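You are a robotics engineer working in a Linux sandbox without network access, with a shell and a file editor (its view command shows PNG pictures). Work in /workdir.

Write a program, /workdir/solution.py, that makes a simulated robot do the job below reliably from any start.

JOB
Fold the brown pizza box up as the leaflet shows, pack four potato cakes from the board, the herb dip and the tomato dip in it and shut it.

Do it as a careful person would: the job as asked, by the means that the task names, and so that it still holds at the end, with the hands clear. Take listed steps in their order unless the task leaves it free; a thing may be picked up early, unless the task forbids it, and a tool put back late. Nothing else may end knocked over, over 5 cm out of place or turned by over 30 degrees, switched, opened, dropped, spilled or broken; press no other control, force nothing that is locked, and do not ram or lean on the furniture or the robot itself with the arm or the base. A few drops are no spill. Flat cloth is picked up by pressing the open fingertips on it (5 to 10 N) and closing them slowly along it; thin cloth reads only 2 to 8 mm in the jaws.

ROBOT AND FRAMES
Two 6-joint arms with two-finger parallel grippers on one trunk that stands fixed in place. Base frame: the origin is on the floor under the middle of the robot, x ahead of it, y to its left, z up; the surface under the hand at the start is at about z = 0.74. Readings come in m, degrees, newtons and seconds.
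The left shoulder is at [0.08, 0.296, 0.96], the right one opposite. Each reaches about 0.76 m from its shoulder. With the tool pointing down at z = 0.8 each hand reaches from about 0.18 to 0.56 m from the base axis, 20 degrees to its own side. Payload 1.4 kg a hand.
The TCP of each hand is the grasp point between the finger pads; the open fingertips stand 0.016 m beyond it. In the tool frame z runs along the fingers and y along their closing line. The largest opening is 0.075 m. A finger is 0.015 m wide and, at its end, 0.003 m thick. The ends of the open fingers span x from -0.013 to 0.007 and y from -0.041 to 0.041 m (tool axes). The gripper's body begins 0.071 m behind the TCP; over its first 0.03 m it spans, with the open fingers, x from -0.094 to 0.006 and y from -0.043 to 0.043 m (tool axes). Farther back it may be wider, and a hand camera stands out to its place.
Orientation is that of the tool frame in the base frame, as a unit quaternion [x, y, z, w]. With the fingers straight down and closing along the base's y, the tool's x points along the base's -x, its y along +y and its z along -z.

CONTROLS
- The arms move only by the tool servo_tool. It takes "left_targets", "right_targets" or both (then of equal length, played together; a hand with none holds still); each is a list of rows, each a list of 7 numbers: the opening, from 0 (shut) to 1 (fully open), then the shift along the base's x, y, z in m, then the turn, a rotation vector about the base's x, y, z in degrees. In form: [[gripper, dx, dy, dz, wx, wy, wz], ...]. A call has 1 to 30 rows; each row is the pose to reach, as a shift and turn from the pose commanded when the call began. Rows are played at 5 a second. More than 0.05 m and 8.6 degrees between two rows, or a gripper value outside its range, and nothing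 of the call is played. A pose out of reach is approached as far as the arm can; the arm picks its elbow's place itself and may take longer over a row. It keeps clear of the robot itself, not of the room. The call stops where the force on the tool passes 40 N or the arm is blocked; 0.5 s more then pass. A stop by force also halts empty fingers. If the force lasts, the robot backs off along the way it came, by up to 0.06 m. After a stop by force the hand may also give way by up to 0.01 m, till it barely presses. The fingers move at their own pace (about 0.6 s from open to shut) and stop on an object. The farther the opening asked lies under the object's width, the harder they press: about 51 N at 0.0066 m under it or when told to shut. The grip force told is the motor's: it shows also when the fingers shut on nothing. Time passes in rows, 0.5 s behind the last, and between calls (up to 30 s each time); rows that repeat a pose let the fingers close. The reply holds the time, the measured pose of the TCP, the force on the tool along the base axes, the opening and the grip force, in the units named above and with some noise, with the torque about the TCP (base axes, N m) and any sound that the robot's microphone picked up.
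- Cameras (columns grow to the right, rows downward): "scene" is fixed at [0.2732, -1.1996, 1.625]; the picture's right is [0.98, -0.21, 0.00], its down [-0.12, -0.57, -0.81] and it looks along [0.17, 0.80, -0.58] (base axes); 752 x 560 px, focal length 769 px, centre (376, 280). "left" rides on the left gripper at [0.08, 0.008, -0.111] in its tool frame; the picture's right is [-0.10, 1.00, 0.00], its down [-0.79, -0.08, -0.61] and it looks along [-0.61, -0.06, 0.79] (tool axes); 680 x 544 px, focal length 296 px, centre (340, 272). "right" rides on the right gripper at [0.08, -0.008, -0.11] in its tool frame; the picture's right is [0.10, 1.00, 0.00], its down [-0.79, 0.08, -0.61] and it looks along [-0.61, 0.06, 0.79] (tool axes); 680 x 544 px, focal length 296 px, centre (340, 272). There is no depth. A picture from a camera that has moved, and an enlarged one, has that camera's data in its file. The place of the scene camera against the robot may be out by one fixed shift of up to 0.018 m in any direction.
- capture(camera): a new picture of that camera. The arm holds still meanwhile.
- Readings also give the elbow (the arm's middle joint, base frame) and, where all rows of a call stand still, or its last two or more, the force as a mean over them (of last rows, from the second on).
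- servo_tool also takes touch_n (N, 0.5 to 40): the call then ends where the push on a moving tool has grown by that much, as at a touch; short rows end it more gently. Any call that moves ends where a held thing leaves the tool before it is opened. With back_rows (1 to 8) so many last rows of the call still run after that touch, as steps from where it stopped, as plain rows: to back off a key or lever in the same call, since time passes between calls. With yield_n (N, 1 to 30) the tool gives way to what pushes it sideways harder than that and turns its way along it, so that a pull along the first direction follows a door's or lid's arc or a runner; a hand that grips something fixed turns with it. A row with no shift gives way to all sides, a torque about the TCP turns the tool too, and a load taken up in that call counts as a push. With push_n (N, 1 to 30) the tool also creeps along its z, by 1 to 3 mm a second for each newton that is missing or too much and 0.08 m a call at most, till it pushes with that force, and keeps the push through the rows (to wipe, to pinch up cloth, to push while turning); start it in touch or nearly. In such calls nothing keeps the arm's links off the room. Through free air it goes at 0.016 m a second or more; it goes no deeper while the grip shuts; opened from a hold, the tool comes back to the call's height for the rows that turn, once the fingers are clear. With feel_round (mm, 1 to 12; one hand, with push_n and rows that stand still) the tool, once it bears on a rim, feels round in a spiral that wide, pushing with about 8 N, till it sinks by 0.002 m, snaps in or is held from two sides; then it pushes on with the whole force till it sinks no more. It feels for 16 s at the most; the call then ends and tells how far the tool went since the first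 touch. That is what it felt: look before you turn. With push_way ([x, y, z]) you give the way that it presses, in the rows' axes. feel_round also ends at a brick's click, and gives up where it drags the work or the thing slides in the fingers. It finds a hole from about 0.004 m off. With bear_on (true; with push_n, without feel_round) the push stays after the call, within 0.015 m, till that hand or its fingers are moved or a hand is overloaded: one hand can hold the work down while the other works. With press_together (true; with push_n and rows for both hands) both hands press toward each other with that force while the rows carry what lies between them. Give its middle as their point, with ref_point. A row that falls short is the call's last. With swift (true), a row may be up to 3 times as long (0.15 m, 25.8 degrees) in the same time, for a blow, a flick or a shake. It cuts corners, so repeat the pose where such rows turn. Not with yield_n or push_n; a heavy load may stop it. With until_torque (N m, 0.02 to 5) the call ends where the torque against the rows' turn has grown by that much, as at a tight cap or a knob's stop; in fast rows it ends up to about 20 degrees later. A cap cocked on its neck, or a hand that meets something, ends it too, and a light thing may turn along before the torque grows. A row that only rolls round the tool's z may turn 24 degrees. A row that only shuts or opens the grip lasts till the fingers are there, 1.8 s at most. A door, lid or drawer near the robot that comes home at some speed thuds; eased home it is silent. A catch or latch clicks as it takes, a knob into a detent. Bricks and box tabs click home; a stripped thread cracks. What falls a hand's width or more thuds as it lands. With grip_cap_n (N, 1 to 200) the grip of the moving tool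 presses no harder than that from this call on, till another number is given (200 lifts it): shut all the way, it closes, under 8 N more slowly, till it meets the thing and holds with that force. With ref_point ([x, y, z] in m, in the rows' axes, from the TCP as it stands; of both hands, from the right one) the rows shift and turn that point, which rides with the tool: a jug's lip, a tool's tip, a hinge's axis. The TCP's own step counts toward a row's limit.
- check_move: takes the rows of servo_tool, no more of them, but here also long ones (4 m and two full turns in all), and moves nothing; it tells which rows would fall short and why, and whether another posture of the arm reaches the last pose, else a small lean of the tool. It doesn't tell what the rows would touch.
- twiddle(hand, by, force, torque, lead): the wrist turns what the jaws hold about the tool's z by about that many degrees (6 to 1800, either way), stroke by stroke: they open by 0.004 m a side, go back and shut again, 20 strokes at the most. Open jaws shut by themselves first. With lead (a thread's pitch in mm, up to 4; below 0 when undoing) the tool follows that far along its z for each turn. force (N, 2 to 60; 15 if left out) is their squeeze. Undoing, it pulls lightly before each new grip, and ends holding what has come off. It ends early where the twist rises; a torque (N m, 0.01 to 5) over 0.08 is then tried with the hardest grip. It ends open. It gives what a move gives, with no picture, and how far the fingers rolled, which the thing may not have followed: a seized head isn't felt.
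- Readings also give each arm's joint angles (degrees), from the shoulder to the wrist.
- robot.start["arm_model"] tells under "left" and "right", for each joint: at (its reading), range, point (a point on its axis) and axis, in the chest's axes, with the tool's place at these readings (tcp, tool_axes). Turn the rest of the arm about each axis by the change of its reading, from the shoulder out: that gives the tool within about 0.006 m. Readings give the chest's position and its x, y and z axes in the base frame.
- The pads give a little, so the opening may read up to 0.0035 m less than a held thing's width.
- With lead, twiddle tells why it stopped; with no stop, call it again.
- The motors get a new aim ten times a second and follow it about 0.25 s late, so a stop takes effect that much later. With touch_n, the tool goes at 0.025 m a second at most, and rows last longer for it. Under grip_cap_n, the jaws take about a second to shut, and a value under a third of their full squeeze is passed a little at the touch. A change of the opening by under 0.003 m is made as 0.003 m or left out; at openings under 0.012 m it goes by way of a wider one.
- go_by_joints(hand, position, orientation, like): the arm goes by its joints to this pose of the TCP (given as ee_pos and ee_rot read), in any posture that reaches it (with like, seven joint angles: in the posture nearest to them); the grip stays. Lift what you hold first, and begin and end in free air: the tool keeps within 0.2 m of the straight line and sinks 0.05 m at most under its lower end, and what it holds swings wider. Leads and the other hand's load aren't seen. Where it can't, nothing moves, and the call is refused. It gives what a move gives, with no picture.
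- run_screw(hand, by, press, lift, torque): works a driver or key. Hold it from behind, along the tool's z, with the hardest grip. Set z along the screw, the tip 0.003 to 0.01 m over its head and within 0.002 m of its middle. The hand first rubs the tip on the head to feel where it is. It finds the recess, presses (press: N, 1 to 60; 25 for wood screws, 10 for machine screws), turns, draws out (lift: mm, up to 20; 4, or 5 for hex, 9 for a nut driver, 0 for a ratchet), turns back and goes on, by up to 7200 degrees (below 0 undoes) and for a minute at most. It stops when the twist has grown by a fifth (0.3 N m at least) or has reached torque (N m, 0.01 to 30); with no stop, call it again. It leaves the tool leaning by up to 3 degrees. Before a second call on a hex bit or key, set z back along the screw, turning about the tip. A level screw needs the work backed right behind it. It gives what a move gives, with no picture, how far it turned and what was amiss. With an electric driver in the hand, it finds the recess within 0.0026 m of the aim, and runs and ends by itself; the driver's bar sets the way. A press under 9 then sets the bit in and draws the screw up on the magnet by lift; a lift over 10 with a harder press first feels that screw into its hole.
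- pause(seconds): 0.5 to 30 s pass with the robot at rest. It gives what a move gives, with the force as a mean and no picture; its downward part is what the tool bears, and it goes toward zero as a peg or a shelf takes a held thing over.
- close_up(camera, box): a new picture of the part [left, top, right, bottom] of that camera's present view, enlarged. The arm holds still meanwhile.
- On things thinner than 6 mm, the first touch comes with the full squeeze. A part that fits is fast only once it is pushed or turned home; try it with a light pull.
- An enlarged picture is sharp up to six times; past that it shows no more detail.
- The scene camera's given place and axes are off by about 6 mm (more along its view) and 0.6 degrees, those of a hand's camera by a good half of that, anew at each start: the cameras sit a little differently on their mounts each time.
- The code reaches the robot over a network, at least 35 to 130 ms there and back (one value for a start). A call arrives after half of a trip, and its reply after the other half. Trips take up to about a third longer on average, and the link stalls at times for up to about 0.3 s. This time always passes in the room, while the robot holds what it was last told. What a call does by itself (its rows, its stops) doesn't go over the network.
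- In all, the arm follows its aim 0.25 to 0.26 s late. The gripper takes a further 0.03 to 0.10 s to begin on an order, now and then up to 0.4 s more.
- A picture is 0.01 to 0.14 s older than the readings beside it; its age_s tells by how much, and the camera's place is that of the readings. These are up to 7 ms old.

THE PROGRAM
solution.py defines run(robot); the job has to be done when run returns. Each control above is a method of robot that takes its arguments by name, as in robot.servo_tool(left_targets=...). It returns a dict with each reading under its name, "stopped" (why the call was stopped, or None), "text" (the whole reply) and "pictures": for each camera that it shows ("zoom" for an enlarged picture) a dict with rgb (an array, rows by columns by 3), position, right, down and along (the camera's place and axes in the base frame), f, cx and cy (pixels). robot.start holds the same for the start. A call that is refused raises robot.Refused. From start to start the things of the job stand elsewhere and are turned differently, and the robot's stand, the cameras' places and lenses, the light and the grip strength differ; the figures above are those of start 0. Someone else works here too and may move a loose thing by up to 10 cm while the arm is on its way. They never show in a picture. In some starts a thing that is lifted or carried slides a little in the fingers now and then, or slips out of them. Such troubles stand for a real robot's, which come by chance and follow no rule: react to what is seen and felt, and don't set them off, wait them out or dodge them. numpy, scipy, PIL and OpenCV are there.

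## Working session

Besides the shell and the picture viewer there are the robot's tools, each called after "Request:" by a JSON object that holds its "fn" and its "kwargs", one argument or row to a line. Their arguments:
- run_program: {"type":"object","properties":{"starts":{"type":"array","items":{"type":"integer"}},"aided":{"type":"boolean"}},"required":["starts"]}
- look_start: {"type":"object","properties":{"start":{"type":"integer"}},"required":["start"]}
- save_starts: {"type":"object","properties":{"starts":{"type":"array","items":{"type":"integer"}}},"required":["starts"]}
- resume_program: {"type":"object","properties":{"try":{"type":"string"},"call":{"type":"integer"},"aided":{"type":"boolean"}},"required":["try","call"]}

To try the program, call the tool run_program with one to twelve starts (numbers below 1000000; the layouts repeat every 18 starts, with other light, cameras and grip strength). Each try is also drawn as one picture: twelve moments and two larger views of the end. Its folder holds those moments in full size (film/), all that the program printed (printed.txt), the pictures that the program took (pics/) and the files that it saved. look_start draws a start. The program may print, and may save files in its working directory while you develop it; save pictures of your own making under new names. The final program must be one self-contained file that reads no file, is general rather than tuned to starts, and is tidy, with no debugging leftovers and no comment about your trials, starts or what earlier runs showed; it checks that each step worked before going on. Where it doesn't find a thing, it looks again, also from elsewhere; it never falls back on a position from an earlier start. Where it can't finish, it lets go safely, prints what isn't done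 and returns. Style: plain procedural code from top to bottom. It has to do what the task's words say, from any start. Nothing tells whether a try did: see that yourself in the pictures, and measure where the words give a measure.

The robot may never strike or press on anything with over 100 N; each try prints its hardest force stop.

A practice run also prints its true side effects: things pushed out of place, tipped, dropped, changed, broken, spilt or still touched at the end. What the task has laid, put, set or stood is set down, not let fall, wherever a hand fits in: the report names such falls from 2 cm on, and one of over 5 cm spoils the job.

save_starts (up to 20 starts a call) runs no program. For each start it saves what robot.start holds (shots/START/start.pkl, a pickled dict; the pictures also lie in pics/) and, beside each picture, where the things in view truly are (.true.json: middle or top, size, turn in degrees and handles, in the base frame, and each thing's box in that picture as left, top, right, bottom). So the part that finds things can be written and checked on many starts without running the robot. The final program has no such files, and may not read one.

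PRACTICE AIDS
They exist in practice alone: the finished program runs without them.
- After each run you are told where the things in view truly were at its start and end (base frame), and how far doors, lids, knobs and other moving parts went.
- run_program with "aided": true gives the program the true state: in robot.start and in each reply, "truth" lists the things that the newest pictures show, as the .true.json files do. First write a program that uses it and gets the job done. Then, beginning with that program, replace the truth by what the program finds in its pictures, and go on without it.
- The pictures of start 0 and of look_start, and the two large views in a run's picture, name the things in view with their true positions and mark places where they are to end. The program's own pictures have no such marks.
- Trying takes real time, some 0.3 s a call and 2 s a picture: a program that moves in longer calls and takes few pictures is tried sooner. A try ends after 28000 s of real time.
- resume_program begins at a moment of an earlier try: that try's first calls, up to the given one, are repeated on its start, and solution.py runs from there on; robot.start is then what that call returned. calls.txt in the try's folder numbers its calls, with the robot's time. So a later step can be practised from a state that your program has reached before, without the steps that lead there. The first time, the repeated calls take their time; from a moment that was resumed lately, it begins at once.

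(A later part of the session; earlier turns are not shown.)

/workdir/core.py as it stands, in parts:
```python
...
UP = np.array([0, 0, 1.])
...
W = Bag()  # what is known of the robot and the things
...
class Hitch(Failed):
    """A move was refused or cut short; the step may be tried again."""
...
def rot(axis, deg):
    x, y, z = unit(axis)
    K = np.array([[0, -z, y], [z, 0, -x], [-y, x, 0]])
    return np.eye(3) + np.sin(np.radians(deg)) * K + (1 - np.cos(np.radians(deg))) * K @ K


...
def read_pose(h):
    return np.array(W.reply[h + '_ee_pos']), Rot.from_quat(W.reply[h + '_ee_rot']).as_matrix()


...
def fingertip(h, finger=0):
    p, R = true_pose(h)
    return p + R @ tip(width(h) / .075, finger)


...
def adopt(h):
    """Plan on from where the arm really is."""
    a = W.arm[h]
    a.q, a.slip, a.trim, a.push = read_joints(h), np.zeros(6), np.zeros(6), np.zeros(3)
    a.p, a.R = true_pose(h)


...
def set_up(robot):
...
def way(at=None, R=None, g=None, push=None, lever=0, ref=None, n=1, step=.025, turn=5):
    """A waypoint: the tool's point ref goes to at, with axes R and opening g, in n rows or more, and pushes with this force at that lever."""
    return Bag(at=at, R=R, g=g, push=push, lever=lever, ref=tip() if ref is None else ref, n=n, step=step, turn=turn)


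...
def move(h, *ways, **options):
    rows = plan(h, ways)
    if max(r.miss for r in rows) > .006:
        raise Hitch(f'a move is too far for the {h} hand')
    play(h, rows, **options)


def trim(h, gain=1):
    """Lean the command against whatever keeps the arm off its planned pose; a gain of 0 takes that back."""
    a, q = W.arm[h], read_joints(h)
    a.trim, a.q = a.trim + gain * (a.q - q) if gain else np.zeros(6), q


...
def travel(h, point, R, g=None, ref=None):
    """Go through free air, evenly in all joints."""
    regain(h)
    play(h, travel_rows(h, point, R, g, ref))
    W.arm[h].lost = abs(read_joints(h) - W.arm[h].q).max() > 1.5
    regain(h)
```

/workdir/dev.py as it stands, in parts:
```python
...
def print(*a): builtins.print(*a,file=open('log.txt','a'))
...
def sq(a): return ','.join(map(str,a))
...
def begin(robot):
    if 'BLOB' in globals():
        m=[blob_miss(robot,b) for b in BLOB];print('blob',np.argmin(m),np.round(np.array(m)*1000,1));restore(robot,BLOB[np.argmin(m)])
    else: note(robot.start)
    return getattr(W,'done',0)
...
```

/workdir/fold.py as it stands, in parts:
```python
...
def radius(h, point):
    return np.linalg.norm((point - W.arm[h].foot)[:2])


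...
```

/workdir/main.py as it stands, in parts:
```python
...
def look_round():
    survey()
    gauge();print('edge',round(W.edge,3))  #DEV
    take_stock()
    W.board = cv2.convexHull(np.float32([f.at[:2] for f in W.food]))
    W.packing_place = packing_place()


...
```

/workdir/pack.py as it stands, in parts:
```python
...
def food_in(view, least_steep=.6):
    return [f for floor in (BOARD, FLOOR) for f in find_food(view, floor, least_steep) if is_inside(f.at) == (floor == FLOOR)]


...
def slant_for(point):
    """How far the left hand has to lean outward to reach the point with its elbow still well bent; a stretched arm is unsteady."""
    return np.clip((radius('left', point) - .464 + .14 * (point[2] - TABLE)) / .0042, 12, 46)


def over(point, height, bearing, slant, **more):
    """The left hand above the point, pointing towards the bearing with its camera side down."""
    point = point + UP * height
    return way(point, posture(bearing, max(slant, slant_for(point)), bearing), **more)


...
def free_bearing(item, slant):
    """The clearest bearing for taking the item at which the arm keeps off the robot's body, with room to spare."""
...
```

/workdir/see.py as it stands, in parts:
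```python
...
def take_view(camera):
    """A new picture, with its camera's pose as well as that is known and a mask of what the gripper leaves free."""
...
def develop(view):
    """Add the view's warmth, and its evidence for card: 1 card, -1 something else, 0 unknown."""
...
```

```bash
cd /workdir && mkdir -p old/c16a && cp core.py see.py look.py fold.py front.py lid.py pack.py main.py dev.py old/c16a/ && cat > e25.py <<'E'
def run(robot):
    set_up(robot);begin(robot);look_round()
    a=W.arm['left']
    def err(item,h,bearing):
        return rot(UP, bearing).T @ (fingertip('left') - item.at - UP * h)
    f=lambda e:sq((e*1000).round().astype(int))
    for item in sorted(W.food,key=lambda f:-radius('left',f.at)):
        slant=max(slant_for(item.at),16)
        try:
            bearing=free_bearing(item,slant)
            out=[item.kind[0],'r%.0f s%.0f'%(1000*radius('left',item.at),slant)]
            for var in 'AB':
                for height in (.1,.04):
                    goal=over(item.at,height,bearing,slant,g=1)
                    if height>.05: travel('left',goal.at,goal.R,1)
                    else: move('left',goal,way(n=2))
                    if var=='A':
                        view = develop(take_view('left'))
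                        s = [g for g in food_in(view, .3) if g.kind == item.kind and np.linalg.norm((g.at - item.at)[:2]) < (.04 if height>.05 else .016)]
                        ahead=rot(UP,bearing)[:,0];doubt=0 if height>.05 else np.interp(slant, (20, 32), (0, 1))
                        if s: item.at = s[0].at - doubt * ahead * ((s[0].at - item.at) @ ahead)
                        else: raise Hitch('gone')
                out.append(var)
                if var=='A':
                    move('left', over(item.at, .04, bearing, slant), over(item.at, .025, bearing, slant, step=.012), way(n=2))
                    out.append(f(err(item,.025,bearing)))
                    trim('left')
                    move('left', over(item.at, .007, bearing, slant, step=.009), way(n=2))
                    out.append(f(err(item,.007,bearing)))
                    trim('left',0)
                else:
                    aim=item.at
                    move('left', over(item.at, .04, bearing, slant))
                    for height in (.025,.007,.007,.007):
                        move('left', over(aim, height, bearing, slant, step=.009), way(n=2))
                        miss=fingertip('left')-item.at-UP*height
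                        out.append(f(err(item,height,bearing)))
                        if height<.01 and abs(miss[2])<.004 and np.linalg.norm(miss[:2])<.007: break
                        aim=aim-.7*miss
                    take_view('left')
                    if item.kind=='cake':
                        out.append('G')
                        for rep in range(8):
                            r=W.robot.servo_tool(left_targets=[[.0395/.075,0,0,0,0,0,0]]*9,grip_cap_n=3.5)
                            out.append(f"{r['left_gripper_width']*1000:.1f}/{r['left_finger_force']}"+'!'*bool(r['stopped']))
                            W.reply=W.robot.servo_tool(left_targets=[[1,0,0,0,0,0,0]]*4)
                            if r['stopped']: adopt('left');a.sent=read_pose('left');a.lost=True
                move('left',over(item.at,.1,bearing,slant))
            print('T',*out)
        except Hitch as e: print('T hitch',e)
E
./mk.sh e25.py
```

```text
(no output)
```

Request:
{"fn": "run_program", "kwargs": {
  "starts": [115,39,37,22,53,57,62,35,83,100]
}}

```text
start 115: the program ran to its end; ended at 401 s after 301 calls; force stops 0; side effects: none; picture: runs/151_start115/film.png
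truly, at the start (base frame, m): brown pizza box middle [0.503, -0.127, 0.741], turned 165.0 degrees; potato cake middle [0.532, 0.292, 0.758], turned 98.0 degrees; brown pizza box inside top [0.502, -0.129, 0.743], turned 165.0 degrees; potato cake middle [0.503, 0.211, 0.758], turned 28.0 degrees; potato cake middle [0.584, 0.178, 0.758], turned -112.0 degrees; potato cake middle [0.614, 0.259, 0.758], turned -42.0 degrees; herb dip middle [0.418, 0.243, 0.761], turned 68.0 degrees; tomato dip middle [0.45, 0.323, 0.761], turned 68.0 degrees; brown pizza box right side middle [0.384, -0.096, 0.741], turned to 0.0 degrees (shut 90.0, open 0.0); board middle [0.516, 0.251, 0.744], turned 68.0 degrees; brown pizza box right front ear middle [0.417, 0.027, 0.741], turned to -0.0 degrees (shut 90.0, open 0.0); brown pizza box right back ear middle [0.352, -0.218, 0.741], turned to 0.0 degrees (shut 90.0, open 0.0); brown pizza box front wall middle [0.535, -0.004, 0.741], turned to -0.0 degrees (shut 90.0, open 0.0); brown pizza box back wall middle [0.47, -0.25, 0.741], turned to -0.0 degrees (shut 90.0, open 0.0); brown pizza box right lid wing middle [0.329, -0.343, 0.741], turned to 0.0 degrees (shut 90.0, open 0.0); brown pizza box wall top middle [0.543, 0.024, 0.741], turned to -0.0 degrees (shut 90.0, open 0.0)
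truly, at the end (base frame, m): brown pizza box middle [0.503, -0.127, 0.741], turned 165.0 degrees; potato cake middle [0.533, 0.292, 0.758], turned 102.0 degrees; brown pizza box inside top [0.502, -0.129, 0.743], turned 165.0 degrees; potato cake middle [0.504, 0.212, 0.758], turned 28.0 degrees; potato cake middle [0.585, 0.18, 0.758], turned -112.0 degrees; potato cake middle [0.614, 0.258, 0.758], turned -42.0 degrees; herb dip middle [0.418, 0.243, 0.761], turned 68.0 degrees; tomato dip middle [0.45, 0.323, 0.761], turned 68.0 degrees; board middle [0.516, 0.251, 0.744], turned 68.0 degrees; brown pizza box right front ear middle [0.417, 0.027, 0.741], turned to -0.0 degrees (shut 90.0, open 0.0); brown pizza box inner wall middle [0.55, 0.051, 0.741], turned to 0.0 degrees (shut 90.0, open 0.0); brown pizza box lid flap middle [0.409, -0.482, 0.741], turned to 0.0 degrees (shut 90.0, open 0.0); brown pizza box wall top middle [0.543, 0.024, 0.741], turned to -0.0 degrees (shut 90.0, open 0.0); brown pizza box front wall middle [0.535, -0.004, 0.741], turned to -0.0 degrees (shut 90.0, open 0.0); brown pizza box right lid wing middle [0.329, -0.343, 0.741], turned to 0.0 degrees (shut 90.0, open 0.0); brown pizza box lid middle [0.439, -0.368, 0.741], turned to 0.0 degrees (shut 90.0, open 0.0)
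truly, parts that move: brown pizza box right side turns from 90 (shut) to 0 (open) degrees: 0 at the start, 0 to 0 on the way, 0 at the end; brown pizza box right front ear turns from 90 (shut) to 0 (open) degrees: -0 at the start, -0 to -0 on the way, -0 at the end; brown pizza box right back ear turns from 90 (shut) to 0 (open) degrees: 0 at the start, 0 to 0 on the way, 0 at the end; brown pizza box front wall turns from 90 (shut) to 0 (open) degrees: -0 at the start, -0 to -0 on the way, -0 at the end; brown pizza box back wall turns from 90 (shut) to 0 (open) degrees: -0 at the start, -0 to -0 on the way, -0 at the end; brown pizza box right lid wing turns from 90 (shut) to 0 (open) degrees: 0 at the start, 0 to 0 on the way, 0 at the end; brown pizza box wall top turns from 90 (shut) to 0 (open) degrees: -0 at the start, -0 to -0 on the way, -0 at the end; brown pizza box lid flap turns from 90 (shut) to 0 (open) degrees: 0 at the start, 0 to 0 on the way, 0 at the end

start 39: the program ran to its end; ended at 404 s after 302 calls; force stops 0; side effects: none; picture: runs/151_start39/film.png
truly, at the start (base frame, m): brown pizza box middle [0.457, -0.194, 0.741], turned 170.0 degrees; potato cake middle [0.482, 0.121, 0.758], turned -156.0 degrees; brown pizza box inside top [0.457, -0.195, 0.743], turned 170.0 degrees; potato cake middle [0.421, 0.182, 0.758], turned 134.0 degrees; potato cake middle [0.485, 0.242, 0.758], turned -86.0 degrees; potato cake middle [0.546, 0.181, 0.758], turned -16.0 degrees; herb dip middle [0.55, 0.305, 0.761], turned -46.0 degrees; tomato dip middle [0.609, 0.243, 0.761], turned -46.0 degrees; brown pizza box right front ear middle [0.359, -0.047, 0.741], turned to -0.0 degrees (shut 90.0, open 0.0); brown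 pizza box right side middle [0.337, -0.173, 0.741], turned to 0.0 degrees (shut 90.0, open 0.0); board middle [0.516, 0.213, 0.744], turned -46.0 degrees; brown pizza box front wall middle [0.479, -0.068, 0.741], turned to -0.0 degrees (shut 90.0, open 0.0); brown pizza box wall top middle [0.484, -0.04, 0.741], turned to -0.0 degrees (shut 90.0, open 0.0); brown pizza box inner wall middle [0.489, -0.012, 0.741], turned to 0.0 degrees (shut 90.0, open 0.0); brown pizza box right back ear middle [0.316, -0.298, 0.741], turned to 0.0 degrees (shut 90.0, open 0.0); brown pizza box back wall middle [0.436, -0.319, 0.741], turned to -0.0 degrees (shut 90.0, open 0.0)
truly, at the end (base frame, m): brown pizza box middle [0.457, -0.194, 0.741], turned 170.0 degrees; potato cake middle [0.48, 0.118, 0.758], turned -157.0 degrees; brown pizza box inside top [0.457, -0.195, 0.743], turned 170.0 degrees; potato cake middle [0.42, 0.181, 0.758], turned 134.0 degrees; potato cake middle [0.485, 0.241, 0.758], turned -82.0 degrees; potato cake middle [0.548, 0.188, 0.758], turned -19.0 degrees; herb dip middle [0.55, 0.305, 0.761], turned -46.0 degrees; tomato dip middle [0.609, 0.243, 0.761], turned -46.0 degrees; board middle [0.516, 0.213, 0.744], turned -46.0 degrees; brown pizza box inner wall middle [0.489, -0.012, 0.741], turned to 0.0 degrees (shut 90.0, open 0.0); brown pizza box wall top middle [0.484, -0.04, 0.741], turned to -0.0 degrees (shut 90.0, open 0.0); brown pizza box right front ear middle [0.359, -0.047, 0.741], turned to -0.0 degrees (shut 90.0, open 0.0); brown pizza box right lid wing middle [0.304, -0.424, 0.741], turned to 0.0 degrees (shut 90.0, open 0.0); brown pizza box lid flap middle [0.395, -0.555, 0.741], turned to 0.0 degrees (shut 90.0, open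 0.0); brown pizza box front wall middle [0.479, -0.068, 0.741], turned to -0.0 degrees (shut 90.0, open 0.0); brown pizza box lid middle [0.415, -0.439, 0.741], turned to 0.0 degrees (shut 90.0, open 0.0)
truly, parts that move: brown pizza box right front ear turns from 90 (shut) to 0 (open) degrees: -0 at the start, -0 to -0 on the way, -0 at the end; brown pizza box right side turns from 90 (shut) to 0 (open) degrees: 0 at the start, 0 to 0 on the way, 0 at the end; brown pizza box front wall turns from 90 (shut) to 0 (open) degrees: -0 at the start, -0 to -0 on the way, -0 at the end; brown pizza box wall top turns from 90 (shut) to 0 (open) degrees: -0 at the start, -0 to -0 on the way, -0 at the end; brown pizza box inner wall turns from 90 (shut) to 0 (open) degrees: 0 at the start, 0 to 0 on the way, 0 at the end; brown pizza box right back ear turns from 90 (shut) to 0 (open) degrees: 0 at the start, 0 to 0 on the way, 0 at the end; brown pizza box back wall turns from 90 (shut) to 0 (open) degrees: -0 at the start, -0 to -0 on the way, -0 at the end; brown pizza box right lid wing turns from 90 (shut) to 0 (open) degrees: 0 at the start, 0 to 0 on the way, 0 at the end

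start 37: the program ran to its end; ended at 392 s after 283 calls; force stops 0; side effects: none; picture: runs/151_start37/film.png
truly, at the start (base frame, m): brown pizza box middle [0.497, -0.201, 0.741], turned -149.0 degrees; potato cake middle [0.464, 0.222, 0.758], turned 80.0 degrees; brown pizza box inside top [0.498, -0.203, 0.743], turned -149.0 degrees; potato cake middle [0.45, 0.137, 0.758], turned 150.0 degrees; potato cake middle [0.537, 0.12, 0.758], turned -70.0 degrees; potato cake middle [0.549, 0.205, 0.758], turned -140.0 degrees; herb dip middle [0.639, 0.19, 0.761], turned -100.0 degrees; tomato dip middle [0.623, 0.105, 0.761], turned -100.0 degrees; brown pizza box right front ear middle [0.327, -0.155, 0.741], turned to -0.0 degrees (shut 90.0, open 0.0); brown pizza box inner wall middle [0.401, -0.043, 0.741], turned to 0.0 degrees (shut 90.0, open 0.0); brown pizza box wall top middle [0.416, -0.068, 0.741], turned to -0.0 degrees (shut 90.0, open 0.0); brown pizza box front wall middle [0.431, -0.092, 0.741], turned to -0.0 degrees (shut 90.0, open 0.0); brown pizza box right side middle [0.393, -0.264, 0.741], turned to 0.0 degrees (shut 90.0, open 0.0); brown pizza box left front ear middle [0.535, -0.029, 0.741], turned to -0.0 degrees (shut 90.0, open 0.0); brown pizza box left side middle [0.601, -0.138, 0.741], turned to 0.0 degrees (shut 90.0, open 0.0); brown pizza box right back ear middle [0.458, -0.373, 0.741], turned to 0.0 degrees (shut 90.0, open 0.0)
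truly, at the end (base frame, m): brown pizza box middle [0.497, -0.201, 0.741], turned -149.0 degrees; potato cake middle [0.463, 0.22, 0.758], turned 80.0 degrees; brown pizza box inside top [0.498, -0.203, 0.743], turned -149.0 degrees; potato cake middle [0.45, 0.135, 0.758], turned 148.0 degrees; potato cake middle [0.536, 0.117, 0.758], turned -66.0 degrees; potato cake middle [0.548, 0.204, 0.758], turned -142.0 degrees; herb dip middle [0.608, 0.191, 0.761], turned -94.0 degrees; tomato dip middle [0.623, 0.105, 0.761], turned -100.0 degrees; board middle [0.545, 0.163, 0.744], turned -100.0 degrees; brown pizza box left front ear middle [0.535, -0.029, 0.741], turned to -0.0 degrees (shut 90.0, open 0.0); brown pizza box inner wall middle [0.401, -0.043, 0.741], turned to 0.0 degrees (shut 90.0, open 0.0); brown pizza box wall top middle [0.416, -0.068, 0.741], turned to -0.0 degrees (shut 90.0, open 0.0); brown pizza box front wall middle [0.431, -0.092, 0.741], turned to -0.0 degrees (shut 90.0, open 0.0); brown pizza box right back ear middle [0.458, -0.373, 0.741], turned to 0.0 degrees (shut 90.0, open 0.0); brown pizza box right lid wing middle [0.532, -0.475, 0.741], turned to 0.0 degrees (shut 90.0, open 0.0); brown pizza box right side middle [0.393, -0.264, 0.741], turned to 0.0 degrees (shut 90.0, open 0.0)
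truly, parts that move: brown pizza box right front ear turns from 90 (shut) to 0 (open) degrees: -0 at the start, -0 to -0 on the way, -0 at the end; brown pizza box inner wall turns from 90 (shut) to 0 (open) degrees: 0 at the start, 0 to 0 on the way, 0 at the end; brown pizza box wall top turns from 90 (shut) to 0 (open) degrees: -0 at the start, -0 to -0 on the way, -0 at the end; brown pizza box front wall turns from 90 (shut) to 0 (open) degrees: -0 at the start, -0 to -0 on the way, -0 at the end; brown pizza box right side turns from 90 (shut) to 0 (open) degrees: 0 at the start, 0 to 0 on the way, 0 at the end; brown pizza box left front ear turns from 90 (shut) to 0 (open) degrees: -0 at the start, -0 to -0 on the way, -0 at the end; brown pizza box left side turns from 90 (shut) to 0 (open) degrees: 0 at the start, 0 to 0 on the way, 0 at the end; brown pizza box right back ear turns from 90 (shut) to 0 (open) degrees: 0 at the start, 0 to 0 on the way, 0 at the end

start 22: the program ran to its end; ended at 407 s after 306 calls; force stops 0; side effects: potato cake broken; picture: runs/151_start22/film.png
truly, at the start (base frame, m): brown pizza box middle [0.509, -0.236, 0.741], turned 158.0 degrees; potato cake middle [0.569, 0.151, 0.758], turned -22.0 degrees; brown pizza box inside top [0.509, -0.237, 0.743], turned 158.0 degrees; potato cake middle [0.482, 0.069, 0.758], turned 48.0 degrees; potato cake middle [0.568, 0.065, 0.758], turned -92.0 degrees; potato cake middle [0.481, 0.155, 0.758], turned 118.0 degrees; herb dip middle [0.391, 0.071, 0.761], turned 88.0 degrees; tomato dip middle [0.393, 0.157, 0.761], turned 88.0 degrees; brown pizza box right side middle [0.396, -0.189, 0.741], turned to 0.0 degrees (shut 90.0, open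 0.0); board middle [0.48, 0.111, 0.744], turned 88.0 degrees; brown pizza box right front ear middle [0.445, -0.071, 0.741], turned to -0.0 degrees (shut 90.0, open 0.0); brown pizza box right back ear middle [0.348, -0.306, 0.741], turned to 0.0 degrees (shut 90.0, open 0.0); brown pizza box front wall middle [0.558, -0.118, 0.741], turned to -0.0 degrees (shut 90.0, open 0.0); brown pizza box wall top middle [0.569, -0.091, 0.741], turned to -0.0 degrees (shut 90.0, open 0.0); brown pizza box back wall middle [0.461, -0.353, 0.741], turned to -0.0 degrees (shut 90.0, open 0.0); brown pizza box inner wall middle [0.58, -0.065, 0.741], turned to 0.0 degrees (shut 90.0, open 0.0)
truly, at the end (base frame, m): brown pizza box middle [0.509, -0.236, 0.741], turned 158.0 degrees; potato cake middle [0.57, 0.151, 0.758], turned -25.0 degrees; brown pizza box inside top [0.509, -0.237, 0.743], turned 158.0 degrees; potato cake middle [0.481, 0.069, 0.758], turned 47.0 degrees; potato cake middle [0.569, 0.065, 0.758], turned -95.0 degrees; potato cake middle [0.481, 0.156, 0.758], turned 117.0 degrees; herb dip middle [0.391, 0.071, 0.761], turned 88.0 degrees; tomato dip middle [0.394, 0.157, 0.761], turned 88.0 degrees; board middle [0.48, 0.111, 0.744], turned 88.0 degrees; brown pizza box lid flap middle [0.369, -0.574, 0.741], turned to 0.0 degrees (shut 90.0, open 0.0); brown pizza box right front ear middle [0.445, -0.071, 0.741], turned to -0.0 degrees (shut 90.0, open 0.0); brown pizza box right lid wing middle [0.309, -0.426, 0.741], turned to 0.0 degrees (shut 90.0, open 0.0); brown pizza box lid middle [0.414, -0.466, 0.741], turned to 0.0 degrees (shut 90.0, open 0.0); brown pizza box inner wall middle [0.58, -0.065, 0.741], turned to 0.0 degrees (shut 90.0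, open 0.0); brown pizza box wall top middle [0.569, -0.091, 0.741], turned to -0.0 degrees (shut 90.0, open 0.0); brown pizza box front wall middle [0.558, -0.118, 0.741], turned to -0.0 degrees (shut 90.0, open 0.0)
truly, parts that move: brown pizza box right side turns from 90 (shut) to 0 (open) degrees: 0 at the start, 0 to 0 on the way, 0 at the end; brown pizza box right front ear turns from 90 (shut) to 0 (open) degrees: -0 at the start, -0 to -0 on the way, -0 at the end; brown pizza box right back ear turns from 90 (shut) to 0 (open) degrees: 0 at the start, 0 to 0 on the way, 0 at the end; brown pizza box front wall turns from 90 (shut) to 0 (open) degrees: -0 at the start, -0 to -0 on the way, -0 at the end; brown pizza box wall top turns from 90 (shut) to 0 (open) degrees: -0 at the start, -0 to -0 on the way, -0 at the end; brown pizza box back wall turns from 90 (shut) to 0 (open) degrees: -0 at the start, -0 to -0 on the way, -0 at the end; brown pizza box inner wall turns from 90 (shut) to 0 (open) degrees: 0 at the start, 0 to 0 on the way, 0 at the end; brown pizza box right lid wing turns from 90 (shut) to 0 (open) degrees: 0 at the start, 0 to 0 on the way, 0 at the end

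start 53: the program ran to its end; ended at 396 s after 302 calls; force stops 0; side effects: none; picture: runs/151_start53/film.png
truly, at the start (base frame, m): brown pizza box middle [0.532, -0.142, 0.741], turned 169.0 degrees; potato cake middle [0.39, 0.214, 0.758], turned 107.0 degrees; brown pizza box inside top [0.531, -0.144, 0.743], turned 169.0 degrees; potato cake middle [0.417, 0.133, 0.758], turned 177.0 degrees; potato cake middle [0.502, 0.157, 0.758], turned -43.0 degrees; potato cake middle [0.474, 0.239, 0.758], turned -113.0 degrees; herb dip middle [0.561, 0.266, 0.761], turned -73.0 degrees; tomato dip middle [0.586, 0.183, 0.761], turned -73.0 degrees; brown pizza box right side middle [0.412, -0.119, 0.741], turned to 0.0 degrees (shut 90.0, open 0.0); brown pizza box right front ear middle [0.436, 0.006, 0.741], turned to -0.0 degrees (shut 90.0, open 0.0); brown pizza box right back ear middle [0.388, -0.244, 0.741], turned to 0.0 degrees (shut 90.0, open 0.0); brown pizza box front wall middle [0.556, -0.017, 0.741], turned to -0.0 degrees (shut 90.0, open 0.0); brown pizza box wall top middle [0.561, 0.011, 0.741], turned to -0.0 degrees (shut 90.0, open 0.0); brown pizza box inner wall middle [0.567, 0.039, 0.741], turned to 0.0 degrees (shut 90.0, open 0.0); brown pizza box back wall middle [0.508, -0.267, 0.741], turned to -0.0 degrees (shut 90.0, open 0.0); board middle [0.489, 0.199, 0.744], turned -73.0 degrees
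truly, at the end (base frame, m): brown pizza box middle [0.532, -0.142, 0.741], turned 169.0 degrees; potato cake middle [0.39, 0.215, 0.758], turned 107.0 degrees; brown pizza box inside top [0.531, -0.144, 0.743], turned 169.0 degrees; potato cake middle [0.417, 0.133, 0.758], turned 174.0 degrees; potato cake middle [0.5, 0.153, 0.758], turned -42.0 degrees; potato cake middle [0.474, 0.238, 0.758], turned -113.0 degrees; herb dip middle [0.561, 0.266, 0.761], turned -73.0 degrees; tomato dip middle [0.586, 0.183, 0.761], turned -73.0 degrees; board middle [0.489, 0.199, 0.744], turned -73.0 degrees; brown pizza box right front ear middle [0.436, 0.006, 0.741], turned to -0.0 degrees (shut 90.0, open 0.0); brown pizza box inner wall middle [0.567, 0.039, 0.741], turned to 0.0 degrees (shut 90.0, open 0.0); brown pizza box wall top middle [0.561, 0.011, 0.741], turned to -0.0 degrees (shut 90.0, open 0.0); brown pizza box front wall middle [0.556, -0.017, 0.741], turned to -0.0 degrees (shut 90.0, open 0.0); brown pizza box right lid wing middle [0.374, -0.369, 0.741], turned to 0.0 degrees (shut 90.0, open 0.0); brown pizza box lid flap middle [0.462, -0.502, 0.741], turned to 0.0 degrees (shut 90.0, open 0.0); brown pizza box right side middle [0.412, -0.119, 0.741], turned to 0.0 degrees (shut 90.0, open 0.0)
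truly, parts that move: brown pizza box right side turns from 90 (shut) to 0 (open) degrees: 0 at the start, 0 to 0 on the way, 0 at the end; brown pizza box right front ear turns from 90 (shut) to 0 (open) degrees: -0 at the start, -0 to -0 on the way, -0 at the end; brown pizza box right back ear turns from 90 (shut) to 0 (open) degrees: 0 at the start, 0 to 0 on the way, 0 at the end; brown pizza box front wall turns from 90 (shut) to 0 (open) degrees: -0 at the start, -0 to -0 on the way, -0 at the end; brown pizza box wall top turns from 90 (shut) to 0 (open) degrees: -0 at the start, -0 to -0 on the way, -0 at the end; brown pizza box inner wall turns from 90 (shut) to 0 (open) degrees: 0 at the start, 0 to 0 on the way, 0 at the end; brown pizza box back wall turns from 90 (shut) to 0 (open) degrees: -0 at the start, -0 to -0 on the way, -0 at the end; brown pizza box right lid wing turns from 90 (shut) to 0 (open) degrees: 0 at the start, 0 to 0 on the way, 0 at the end

start 57: the program ran to its end; ended at 403 s after 302 calls; force stops 0; side effects: none; picture: runs/151_start57/film.png
truly, at the start (base frame, m): brown pizza box middle [0.457, -0.194, 0.741], turned 170.0 degrees; potato cake middle [0.482, 0.121, 0.758], turned -156.0 degrees; brown pizza box inside top [0.457, -0.195, 0.743], turned 170.0 degrees; potato cake middle [0.421, 0.182, 0.758], turned 134.0 degrees; potato cake middle [0.485, 0.242, 0.758], turned -86.0 degrees; potato cake middle [0.546, 0.181, 0.758], turned -16.0 degrees; herb dip middle [0.55, 0.305, 0.761], turned -46.0 degrees; tomato dip middle [0.609, 0.243, 0.761], turned -46.0 degrees; brown pizza box right front ear middle [0.359, -0.047, 0.741], turned to -0.0 degrees (shut 90.0, open 0.0);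 brown pizza box right side middle [0.337, -0.173, 0.741], turned to 0.0 degrees (shut 90.0, open 0.0); board middle [0.516, 0.213, 0.744], turned -46.0 degrees; brown pizza box front wall middle [0.479, -0.068, 0.741], turned to -0.0 degrees (shut 90.0, open 0.0); brown pizza box wall top middle [0.484, -0.04, 0.741], turned to -0.0 degrees (shut 90.0, open 0.0); brown pizza box inner wall middle [0.489, -0.012, 0.741], turned to 0.0 degrees (shut 90.0, open 0.0); brown pizza box right back ear middle [0.316, -0.298, 0.741], turned to 0.0 degrees (shut 90.0, open 0.0); brown pizza box back wall middle [0.436, -0.319, 0.741], turned to -0.0 degrees (shut 90.0, open 0.0)
truly, at the end (base frame, m): brown pizza box middle [0.457, -0.194, 0.741], turned 170.0 degrees; potato cake middle [0.48, 0.116, 0.758], turned -157.0 degrees; brown pizza box inside top [0.457, -0.195, 0.743], turned 170.0 degrees; potato cake middle [0.42, 0.181, 0.758], turned 134.0 degrees; potato cake middle [0.485, 0.241, 0.758], turned -82.0 degrees; potato cake middle [0.546, 0.181, 0.758], turned -18.0 degrees; herb dip middle [0.55, 0.305, 0.761], turned -46.0 degrees; board middle [0.516, 0.213, 0.744], turned -46.0 degrees; brown pizza box inner wall middle [0.489, -0.012, 0.741], turned to 0.0 degrees (shut 90.0, open 0.0); brown pizza box wall top middle [0.484, -0.04, 0.741], turned to -0.0 degrees (shut 90.0, open 0.0); brown pizza box right front ear middle [0.359, -0.047, 0.741], turned to -0.0 degrees (shut 90.0, open 0.0); brown pizza box right lid wing middle [0.304, -0.424, 0.741], turned to 0.0 degrees (shut 90.0, open 0.0); brown pizza box lid flap middle [0.395, -0.555, 0.741], turned to 0.0 degrees (shut 90.0, open 0.0); brown pizza box front wall middle [0.479, -0.068, 0.741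], turned to -0.0 degrees (shut 90.0, open 0.0); brown pizza box lid middle [0.415, -0.439, 0.741], turned to 0.0 degrees (shut 90.0, open 0.0); brown pizza box right back ear middle [0.316, -0.298, 0.741], turned to 0.0 degrees (shut 90.0, open 0.0)
truly, parts that move: brown pizza box right front ear turns from 90 (shut) to 0 (open) degrees: -0 at the start, -0 to -0 on the way, -0 at the end; brown pizza box right side turns from 90 (shut) to 0 (open) degrees: 0 at the start, 0 to 0 on the way, 0 at the end; brown pizza box front wall turns from 90 (shut) to 0 (open) degrees: -0 at the start, -0 to -0 on the way, -0 at the end; brown pizza box wall top turns from 90 (shut) to 0 (open) degrees: -0 at the start, -0 to -0 on the way, -0 at the end; brown pizza box inner wall turns from 90 (shut) to 0 (open) degrees: 0 at the start, 0 to 0 on the way, 0 at the end; brown pizza box right back ear turns from 90 (shut) to 0 (open) degrees: 0 at the start, 0 to 0 on the way, 0 at the end; brown pizza box back wall turns from 90 (shut) to 0 (open) degrees: -0 at the start, -0 to -0 on the way, -0 at the end; brown pizza box right lid wing turns from 90 (shut) to 0 (open) degrees: 0 at the start, 0 to 0 on the way, 0 at the end

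start 62: the program ran to its end; ended at 397 s after 303 calls; force stops 0; side effects: none; picture: runs/151_start62/film.png
truly, at the start (base frame, m): brown pizza box middle [0.493, -0.147, 0.741], turned -161.0 degrees; potato cake middle [0.434, 0.154, 0.758], turned 156.0 degrees; brown pizza box inside top [0.493, -0.149, 0.743], turned -161.0 degrees; potato cake middle [0.524, 0.234, 0.758], turned -134.0 degrees; potato cake middle [0.522, 0.148, 0.758], turned -64.0 degrees; potato cake middle [0.438, 0.24, 0.758], turned 86.0 degrees; herb dip middle [0.615, 0.229, 0.761], turned -94.0 degrees; tomato dip middle [0.61, 0.143, 0.761], turned -94.0 degrees; brown pizza box right front ear middle [0.336, -0.066, 0.741], turned to -0.0 degrees (shut 90.0, open 0.0); brown pizza box right side middle [0.377, -0.187, 0.741], turned to 0.0 degrees (shut 90.0, open 0.0); brown pizza box front wall middle [0.452, -0.027, 0.741], turned to -0.0 degrees (shut 90.0, open 0.0); brown pizza box wall top middle [0.442, 0.001, 0.741], turned to -0.0 degrees (shut 90.0, open 0.0); brown pizza box inner wall middle [0.433, 0.027, 0.741], turned to 0.0 degrees (shut 90.0, open 0.0); brown pizza box right back ear middle [0.418, -0.307, 0.741], turned to 0.0 degrees (shut 90.0, open 0.0); brown pizza box left front ear middle [0.567, 0.013, 0.741], turned to -0.0 degrees (shut 90.0, open 0.0); brown pizza box left side middle [0.608, -0.108, 0.741], turned to 0.0 degrees (shut 90.0, open 0.0)
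truly, at the end (base frame, m): brown pizza box middle [0.493, -0.147, 0.741], turned -161.0 degrees; potato cake middle [0.435, 0.155, 0.758], turned 156.0 degrees; brown pizza box inside top [0.493, -0.149, 0.743], turned -161.0 degrees; potato cake middle [0.524, 0.232, 0.758], turned -135.0 degrees; potato cake middle [0.522, 0.148, 0.758], turned -63.0 degrees; potato cake middle [0.437, 0.239, 0.758], turned 88.0 degrees; herb dip middle [0.615, 0.229, 0.761], turned -94.0 degrees; tomato dip middle [0.61, 0.143, 0.761], turned -94.0 degrees; board middle [0.525, 0.191, 0.744], turned -94.0 degrees; brown pizza box inner wall middle [0.433, 0.027, 0.741], turned to 0.0 degrees (shut 90.0, open 0.0); brown pizza box wall top middle [0.442, 0.001, 0.741], turned to -0.0 degrees (shut 90.0, open 0.0); brown pizza box left front ear middle [0.567, 0.013, 0.741], turned to -0.0 degrees (shut 90.0, open 0.0); brown pizza box front wall middle [0.452, -0.027, 0.741], turned to -0.0 degrees (shut 90.0, open 0.0); brown pizza box right lid wing middle [0.468, -0.423, 0.741], turned to 0.0 degrees (shut 90.0, open 0.0); brown pizza box right back ear middle [0.418, -0.307, 0.741], turned to 0.0 degrees (shut 90.0, open 0.0); brown pizza box left side middle [0.608, -0.108, 0.741], turned to 0.0 degrees (shut 90.0, open 0.0)
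truly, parts that move: brown pizza box right front ear turns from 90 (shut) to 0 (open) degrees: -0 at the start, -0 to -0 on the way, -0 at the end; brown pizza box right side turns from 90 (shut) to 0 (open) degrees: 0 at the start, 0 to 0 on the way, 0 at the end; brown pizza box front wall turns from 90 (shut) to 0 (open) degrees: -0 at the start, -0 to -0 on the way, -0 at the end; brown pizza box wall top turns from 90 (shut) to 0 (open) degrees: -0 at the start, -0 to -0 on the way, -0 at the end; brown pizza box inner wall turns from 90 (shut) to 0 (open) degrees: 0 at the start, 0 to 0 on the way, 0 at the end; brown pizza box right back ear turns from 90 (shut) to 0 (open) degrees: 0 at the start, 0 to 0 on the way, 0 at the end; brown pizza box left front ear turns from 90 (shut) to 0 (open) degrees: -0 at the start, -0 to -0 on the way, -0 at the end; brown pizza box left side turns from 90 (shut) to 0 (open) degrees: 0 at the start, 0 to 0 on the way, 0 at the end

start 35: the program ran to its end; ended at 416 s after 302 calls; force stops 0; side effects: none; picture: runs/151_start35/film.png
truly, at the start (base frame, m): brown pizza box middle [0.532, -0.143, 0.741], turned 169.0 degrees; potato cake middle [0.39, 0.214, 0.758], turned 107.0 degrees; brown pizza box inside top [0.531, -0.144, 0.743], turned 169.0 degrees; potato cake middle [0.417, 0.132, 0.758], turned 177.0 degrees; potato cake middle [0.502, 0.157, 0.758], turned -43.0 degrees; potato cake middle [0.474, 0.238, 0.758], turned -113.0 degrees; herb dip middle [0.561, 0.266, 0.761], turned -73.0 degrees; tomato dip middle [0.586, 0.183, 0.761], turned -73.0 degrees; brown pizza box right side middle [0.412, -0.119, 0.741], turned to 0.0 degrees (shut 90.0, open 0.0); brown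 pizza box right back ear middle [0.388, -0.244, 0.741], turned to 0.0 degrees (shut 90.0, open 0.0); brown pizza box right front ear middle [0.436, 0.006, 0.741], turned to -0.0 degrees (shut 90.0, open 0.0); board middle [0.489, 0.199, 0.744], turned -73.0 degrees; brown pizza box back wall middle [0.508, -0.267, 0.741], turned to -0.0 degrees (shut 90.0, open 0.0); brown pizza box front wall middle [0.556, -0.018, 0.741], turned to -0.0 degrees (shut 90.0, open 0.0); brown pizza box wall top middle [0.561, 0.011, 0.741], turned to -0.0 degrees (shut 90.0, open 0.0); brown pizza box right lid wing middle [0.373, -0.369, 0.741], turned to 0.0 degrees (shut 90.0, open 0.0)
truly, at the end (base frame, m): brown pizza box middle [0.532, -0.143, 0.741], turned 169.0 degrees; potato cake middle [0.39, 0.214, 0.758], turned 107.0 degrees; brown pizza box inside top [0.531, -0.144, 0.743], turned 169.0 degrees; potato cake middle [0.418, 0.132, 0.758], turned 170.0 degrees; potato cake middle [0.502, 0.157, 0.758], turned -41.0 degrees; potato cake middle [0.474, 0.239, 0.758], turned -113.0 degrees; herb dip middle [0.561, 0.266, 0.761], turned -73.0 degrees; tomato dip middle [0.586, 0.183, 0.761], turned -73.0 degrees; board middle [0.489, 0.199, 0.744], turned -73.0 degrees; brown pizza box right front ear middle [0.436, 0.006, 0.741], turned to -0.0 degrees (shut 90.0, open 0.0); brown pizza box inner wall middle [0.567, 0.039, 0.741], turned to 0.0 degrees (shut 90.0, open 0.0); brown pizza box wall top middle [0.561, 0.011, 0.741], turned to -0.0 degrees (shut 90.0, open 0.0); brown pizza box front wall middle [0.556, -0.018, 0.741], turned to -0.0 degrees (shut 90.0, open 0.0); brown pizza box right lid wing middle [0.373, -0.369, 0.741], turned to 0.0 degrees (shut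 90.0, open 0.0); brown pizza box lid flap middle [0.462, -0.503, 0.741], turned to 0.0 degrees (shut 90.0, open 0.0); brown pizza box right side middle [0.412, -0.119, 0.741], turned to 0.0 degrees (shut 90.0, open 0.0)
truly, parts that move: brown pizza box right side turns from 90 (shut) to 0 (open) degrees: 0 at the start, 0 to 0 on the way, 0 at the end; brown pizza box right back ear turns from 90 (shut) to 0 (open) degrees: 0 at the start, 0 to 0 on the way, 0 at the end; brown pizza box right front ear turns from 90 (shut) to 0 (open) degrees: -0 at the start, -0 to -0 on the way, -0 at the end; brown pizza box back wall turns from 90 (shut) to 0 (open) degrees: -0 at the start, -0 to -0 on the way, -0 at the end; brown pizza box front wall turns from 90 (shut) to 0 (open) degrees: -0 at the start, -0 to -0 on the way, -0 at the end; brown pizza box wall top turns from 90 (shut) to 0 (open) degrees: -0 at the start, -0 to -0 on the way, -0 at the end; brown pizza box right lid wing turns from 90 (shut) to 0 (open) degrees: 0 at the start, 0 to 0 on the way, 0 at the end; brown pizza box lid flap turns from 90 (shut) to 0 (open) degrees: 0 at the start, 0 to 0 on the way, 0 at the end

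start 83: the program ran to its end; ended at 415 s after 303 calls; force stops 0; side effects: none; picture: runs/151_start83/film.png
truly, at the start (base frame, m): brown pizza box middle [0.523, -0.253, 0.741], turned 150.0 degrees; potato cake middle [0.617, 0.015, 0.758], turned -104.0 degrees; brown pizza box inside top [0.522, -0.254, 0.743], turned 150.0 degrees; potato cake middle [0.551, 0.121, 0.758], turned 106.0 degrees; potato cake middle [0.636, 0.099, 0.758], turned -34.0 degrees; potato cake middle [0.533, 0.037, 0.758], turned 36.0 degrees; herb dip middle [0.444, 0.058, 0.761], turned 76.0 degrees; tomato dip middle [0.465, 0.142, 0.761], turned 76.0 degrees; brown pizza box right side middle [0.417, -0.191, 0.741], turned to 0.0 degrees (shut 90.0, open 0.0); brown pizza box right front ear middle [0.482, -0.081, 0.741], turned to -0.0 degrees (shut 90.0, open 0.0); brown pizza box right back ear middle [0.354, -0.301, 0.741], turned to 0.0 degrees (shut 90.0, open 0.0); brown pizza box front wall middle [0.587, -0.143, 0.741], turned to -0.0 degrees (shut 90.0, open 0.0); brown pizza box back wall middle [0.459, -0.363, 0.741], turned to -0.0 degrees (shut 90.0, open 0.0); brown pizza box wall top middle [0.602, -0.118, 0.741], turned to -0.0 degrees (shut 90.0, open 0.0); brown pizza box right lid wing middle [0.299, -0.414, 0.741], turned to 0.0 degrees (shut 90.0, open 0.0); board middle [0.54, 0.079, 0.744], turned 76.0 degrees
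truly, at the end (base frame, m): brown pizza box middle [0.523, -0.253, 0.741], turned 150.0 degrees; potato cake middle [0.62, 0.012, 0.758], turned -103.0 degrees; brown pizza box inside top [0.522, -0.254, 0.743], turned 150.0 degrees; potato cake middle [0.552, 0.119, 0.758], turned 108.0 degrees; potato cake middle [0.637, 0.097, 0.758], turned -34.0 degrees; potato cake middle [0.535, 0.036, 0.758], turned 33.0 degrees; herb dip middle [0.445, 0.058, 0.761], turned 76.0 degrees; tomato dip middle [0.465, 0.142, 0.761], turned 76.0 degrees; board middle [0.54, 0.079, 0.744], turned 76.0 degrees; brown pizza box lid flap middle [0.338, -0.569, 0.741], turned to 0.0 degrees (shut 90.0, open 0.0); brown pizza box right front ear middle [0.482, -0.081, 0.741], turned to -0.0 degrees (shut 90.0, open 0.0); brown pizza box right lid wing middle [0.299, -0.414, 0.741], turned to 0.0 degrees (shut 90.0, open 0.0); brown pizza box lid middle [0.397, -0.468, 0.741], turned to -0.0 degrees (shut 90.0, open 0.0); brown pizza box inner wall middle [0.616, -0.093, 0.741], turned to 0.0 degrees (shut 90.0, open 0.0); brown pizza box wall top middle [0.602, -0.118, 0.741], turned to -0.0 degrees (shut 90.0, open 0.0); brown pizza box front wall middle [0.587, -0.143, 0.741], turned to -0.0 degrees (shut 90.0, open 0.0)
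truly, parts that move: brown pizza box right side turns from 90 (shut) to 0 (open) degrees: 0 at the start, 0 to 0 on the way, 0 at the end; brown pizza box right front ear turns from 90 (shut) to 0 (open) degrees: -0 at the start, -0 to -0 on the way, -0 at the end; brown pizza box right back ear turns from 90 (shut) to 0 (open) degrees: 0 at the start, 0 to 0 on the way, 0 at the end; brown pizza box front wall turns from 90 (shut) to 0 (open) degrees: -0 at the start, -0 to -0 on the way, -0 at the end; brown pizza box back wall turns from 90 (shut) to 0 (open) degrees: -0 at the start, -0 to -0 on the way, -0 at the end; brown pizza box wall top turns from 90 (shut) to 0 (open) degrees: -0 at the start, -0 to -0 on the way, -0 at the end; brown pizza box right lid wing turns from 90 (shut) to 0 (open) degrees: 0 at the start, 0 to 0 on the way, 0 at the end; brown pizza box lid flap turns from 90 (shut) to 0 (open) degrees: 0 at the start, 0 to 0 on the way, 0 at the end

start 100: the program ran to its end; ended at 424 s after 299 calls; force stops 0; side effects: none; picture: runs/151_start100/film.png
truly, at the start (base frame, m): brown pizza box middle [0.489, -0.244, 0.741], turned 161.0 degrees; potato cake middle [0.381, 0.143, 0.758], turned 165.0 degrees; brown pizza box inside top [0.488, -0.245, 0.743], turned 161.0 degrees; potato cake middle [0.444, 0.085, 0.758], turned 95.0 degrees; potato cake middle [0.506, 0.146, 0.758], turned -45.0 degrees; potato cake middle [0.443, 0.205, 0.758], turned 25.0 degrees; herb dip middle [0.381, 0.019, 0.761], turned 135.0 degrees; tomato dip middle [0.319, 0.08, 0.761], turned 135.0 degrees; brown pizza box right side middle [0.373, -0.205, 0.741], turned to 0.0 degrees (shut 90.0, open 0.0); board middle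 [0.412, 0.112, 0.744], turned 135.0 degrees; brown pizza box right front ear middle [0.414, -0.084, 0.741], turned to -0.0 degrees (shut 90.0, open 0.0); brown pizza box right back ear middle [0.333, -0.325, 0.741], turned to 0.0 degrees (shut 90.0, open 0.0); brown pizza box front wall middle [0.529, -0.123, 0.741], turned to -0.0 degrees (shut 90.0, open 0.0); brown pizza box back wall middle [0.448, -0.364, 0.741], turned to -0.0 degrees (shut 90.0, open 0.0); brown pizza box wall top middle [0.539, -0.096, 0.741], turned to -0.0 degrees (shut 90.0, open 0.0); brown pizza box inner wall middle [0.548, -0.069, 0.741], turned to 0.0 degrees (shut 90.0, open 0.0)
truly, at the end (base frame, m): brown pizza box middle [0.489, -0.244, 0.741], turned 161.0 degrees; potato cake middle [0.38, 0.142, 0.758], turned 164.0 degrees; potato cake middle [0.443, 0.084, 0.758], turned 96.0 degrees; potato cake middle [0.506, 0.146, 0.758], turned -44.0 degrees; potato cake middle [0.443, 0.205, 0.758], turned 27.0 degrees; herb dip middle [0.381, 0.019, 0.761], turned 135.0 degrees; tomato dip middle [0.32, 0.08, 0.761], turned 135.0 degrees; board middle [0.412, 0.112, 0.744], turned 135.0 degrees; brown pizza box right front ear middle [0.414, -0.084, 0.741], turned to -0.0 degrees (shut 90.0, open 0.0); brown pizza box right lid wing middle [0.302, -0.448, 0.741], turned to 0.0 degrees (shut 90.0, open 0.0); brown pizza box lid flap middle [0.372, -0.592, 0.741], turned to 0.0 degrees (shut 90.0, open 0.0); brown pizza box lid middle [0.41, -0.48, 0.741], turned to 0.0 degrees (shut 90.0, open 0.0); brown pizza box inner wall middle [0.548, -0.069, 0.741], turned to 0.0 degrees (shut 90.0, open 0.0); brown pizza box wall top middle [0.539, -0.096, 0.741], turned to -0.0 degrees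 (shut 90.0, open 0.0); brown pizza box right side middle [0.373, -0.205, 0.741], turned to 0.0 degrees (shut 90.0, open 0.0); brown pizza box front wall middle [0.529, -0.123, 0.741], turned to -0.0 degrees (shut 90.0, open 0.0)
truly, parts that move: brown pizza box right side turns from 90 (shut) to 0 (open) degrees: 0 at the start, 0 to 0 on the way, 0 at the end; brown pizza box right front ear turns from 90 (shut) to 0 (open) degrees: -0 at the start, -0 to -0 on the way, -0 at the end; brown pizza box right back ear turns from 90 (shut) to 0 (open) degrees: 0 at the start, 0 to 0 on the way, 0 at the end; brown pizza box front wall turns from 90 (shut) to 0 (open) degrees: -0 at the start, -0 to -0 on the way, -0 at the end; brown pizza box back wall turns from 90 (shut) to 0 (open) degrees: -0 at the start, -0 to -0 on the way, -0 at the end; brown pizza box wall top turns from 90 (shut) to 0 (open) degrees: -0 at the start, -0 to -0 on the way, -0 at the end; brown pizza box inner wall turns from 90 (shut) to 0 (open) degrees: 0 at the start, 0 to 0 on the way, 0 at the end; brown pizza box right lid wing turns from 90 (shut) to 0 (open) degrees: 0 at the start, 0 to 0 on the way, 0 at the end
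```

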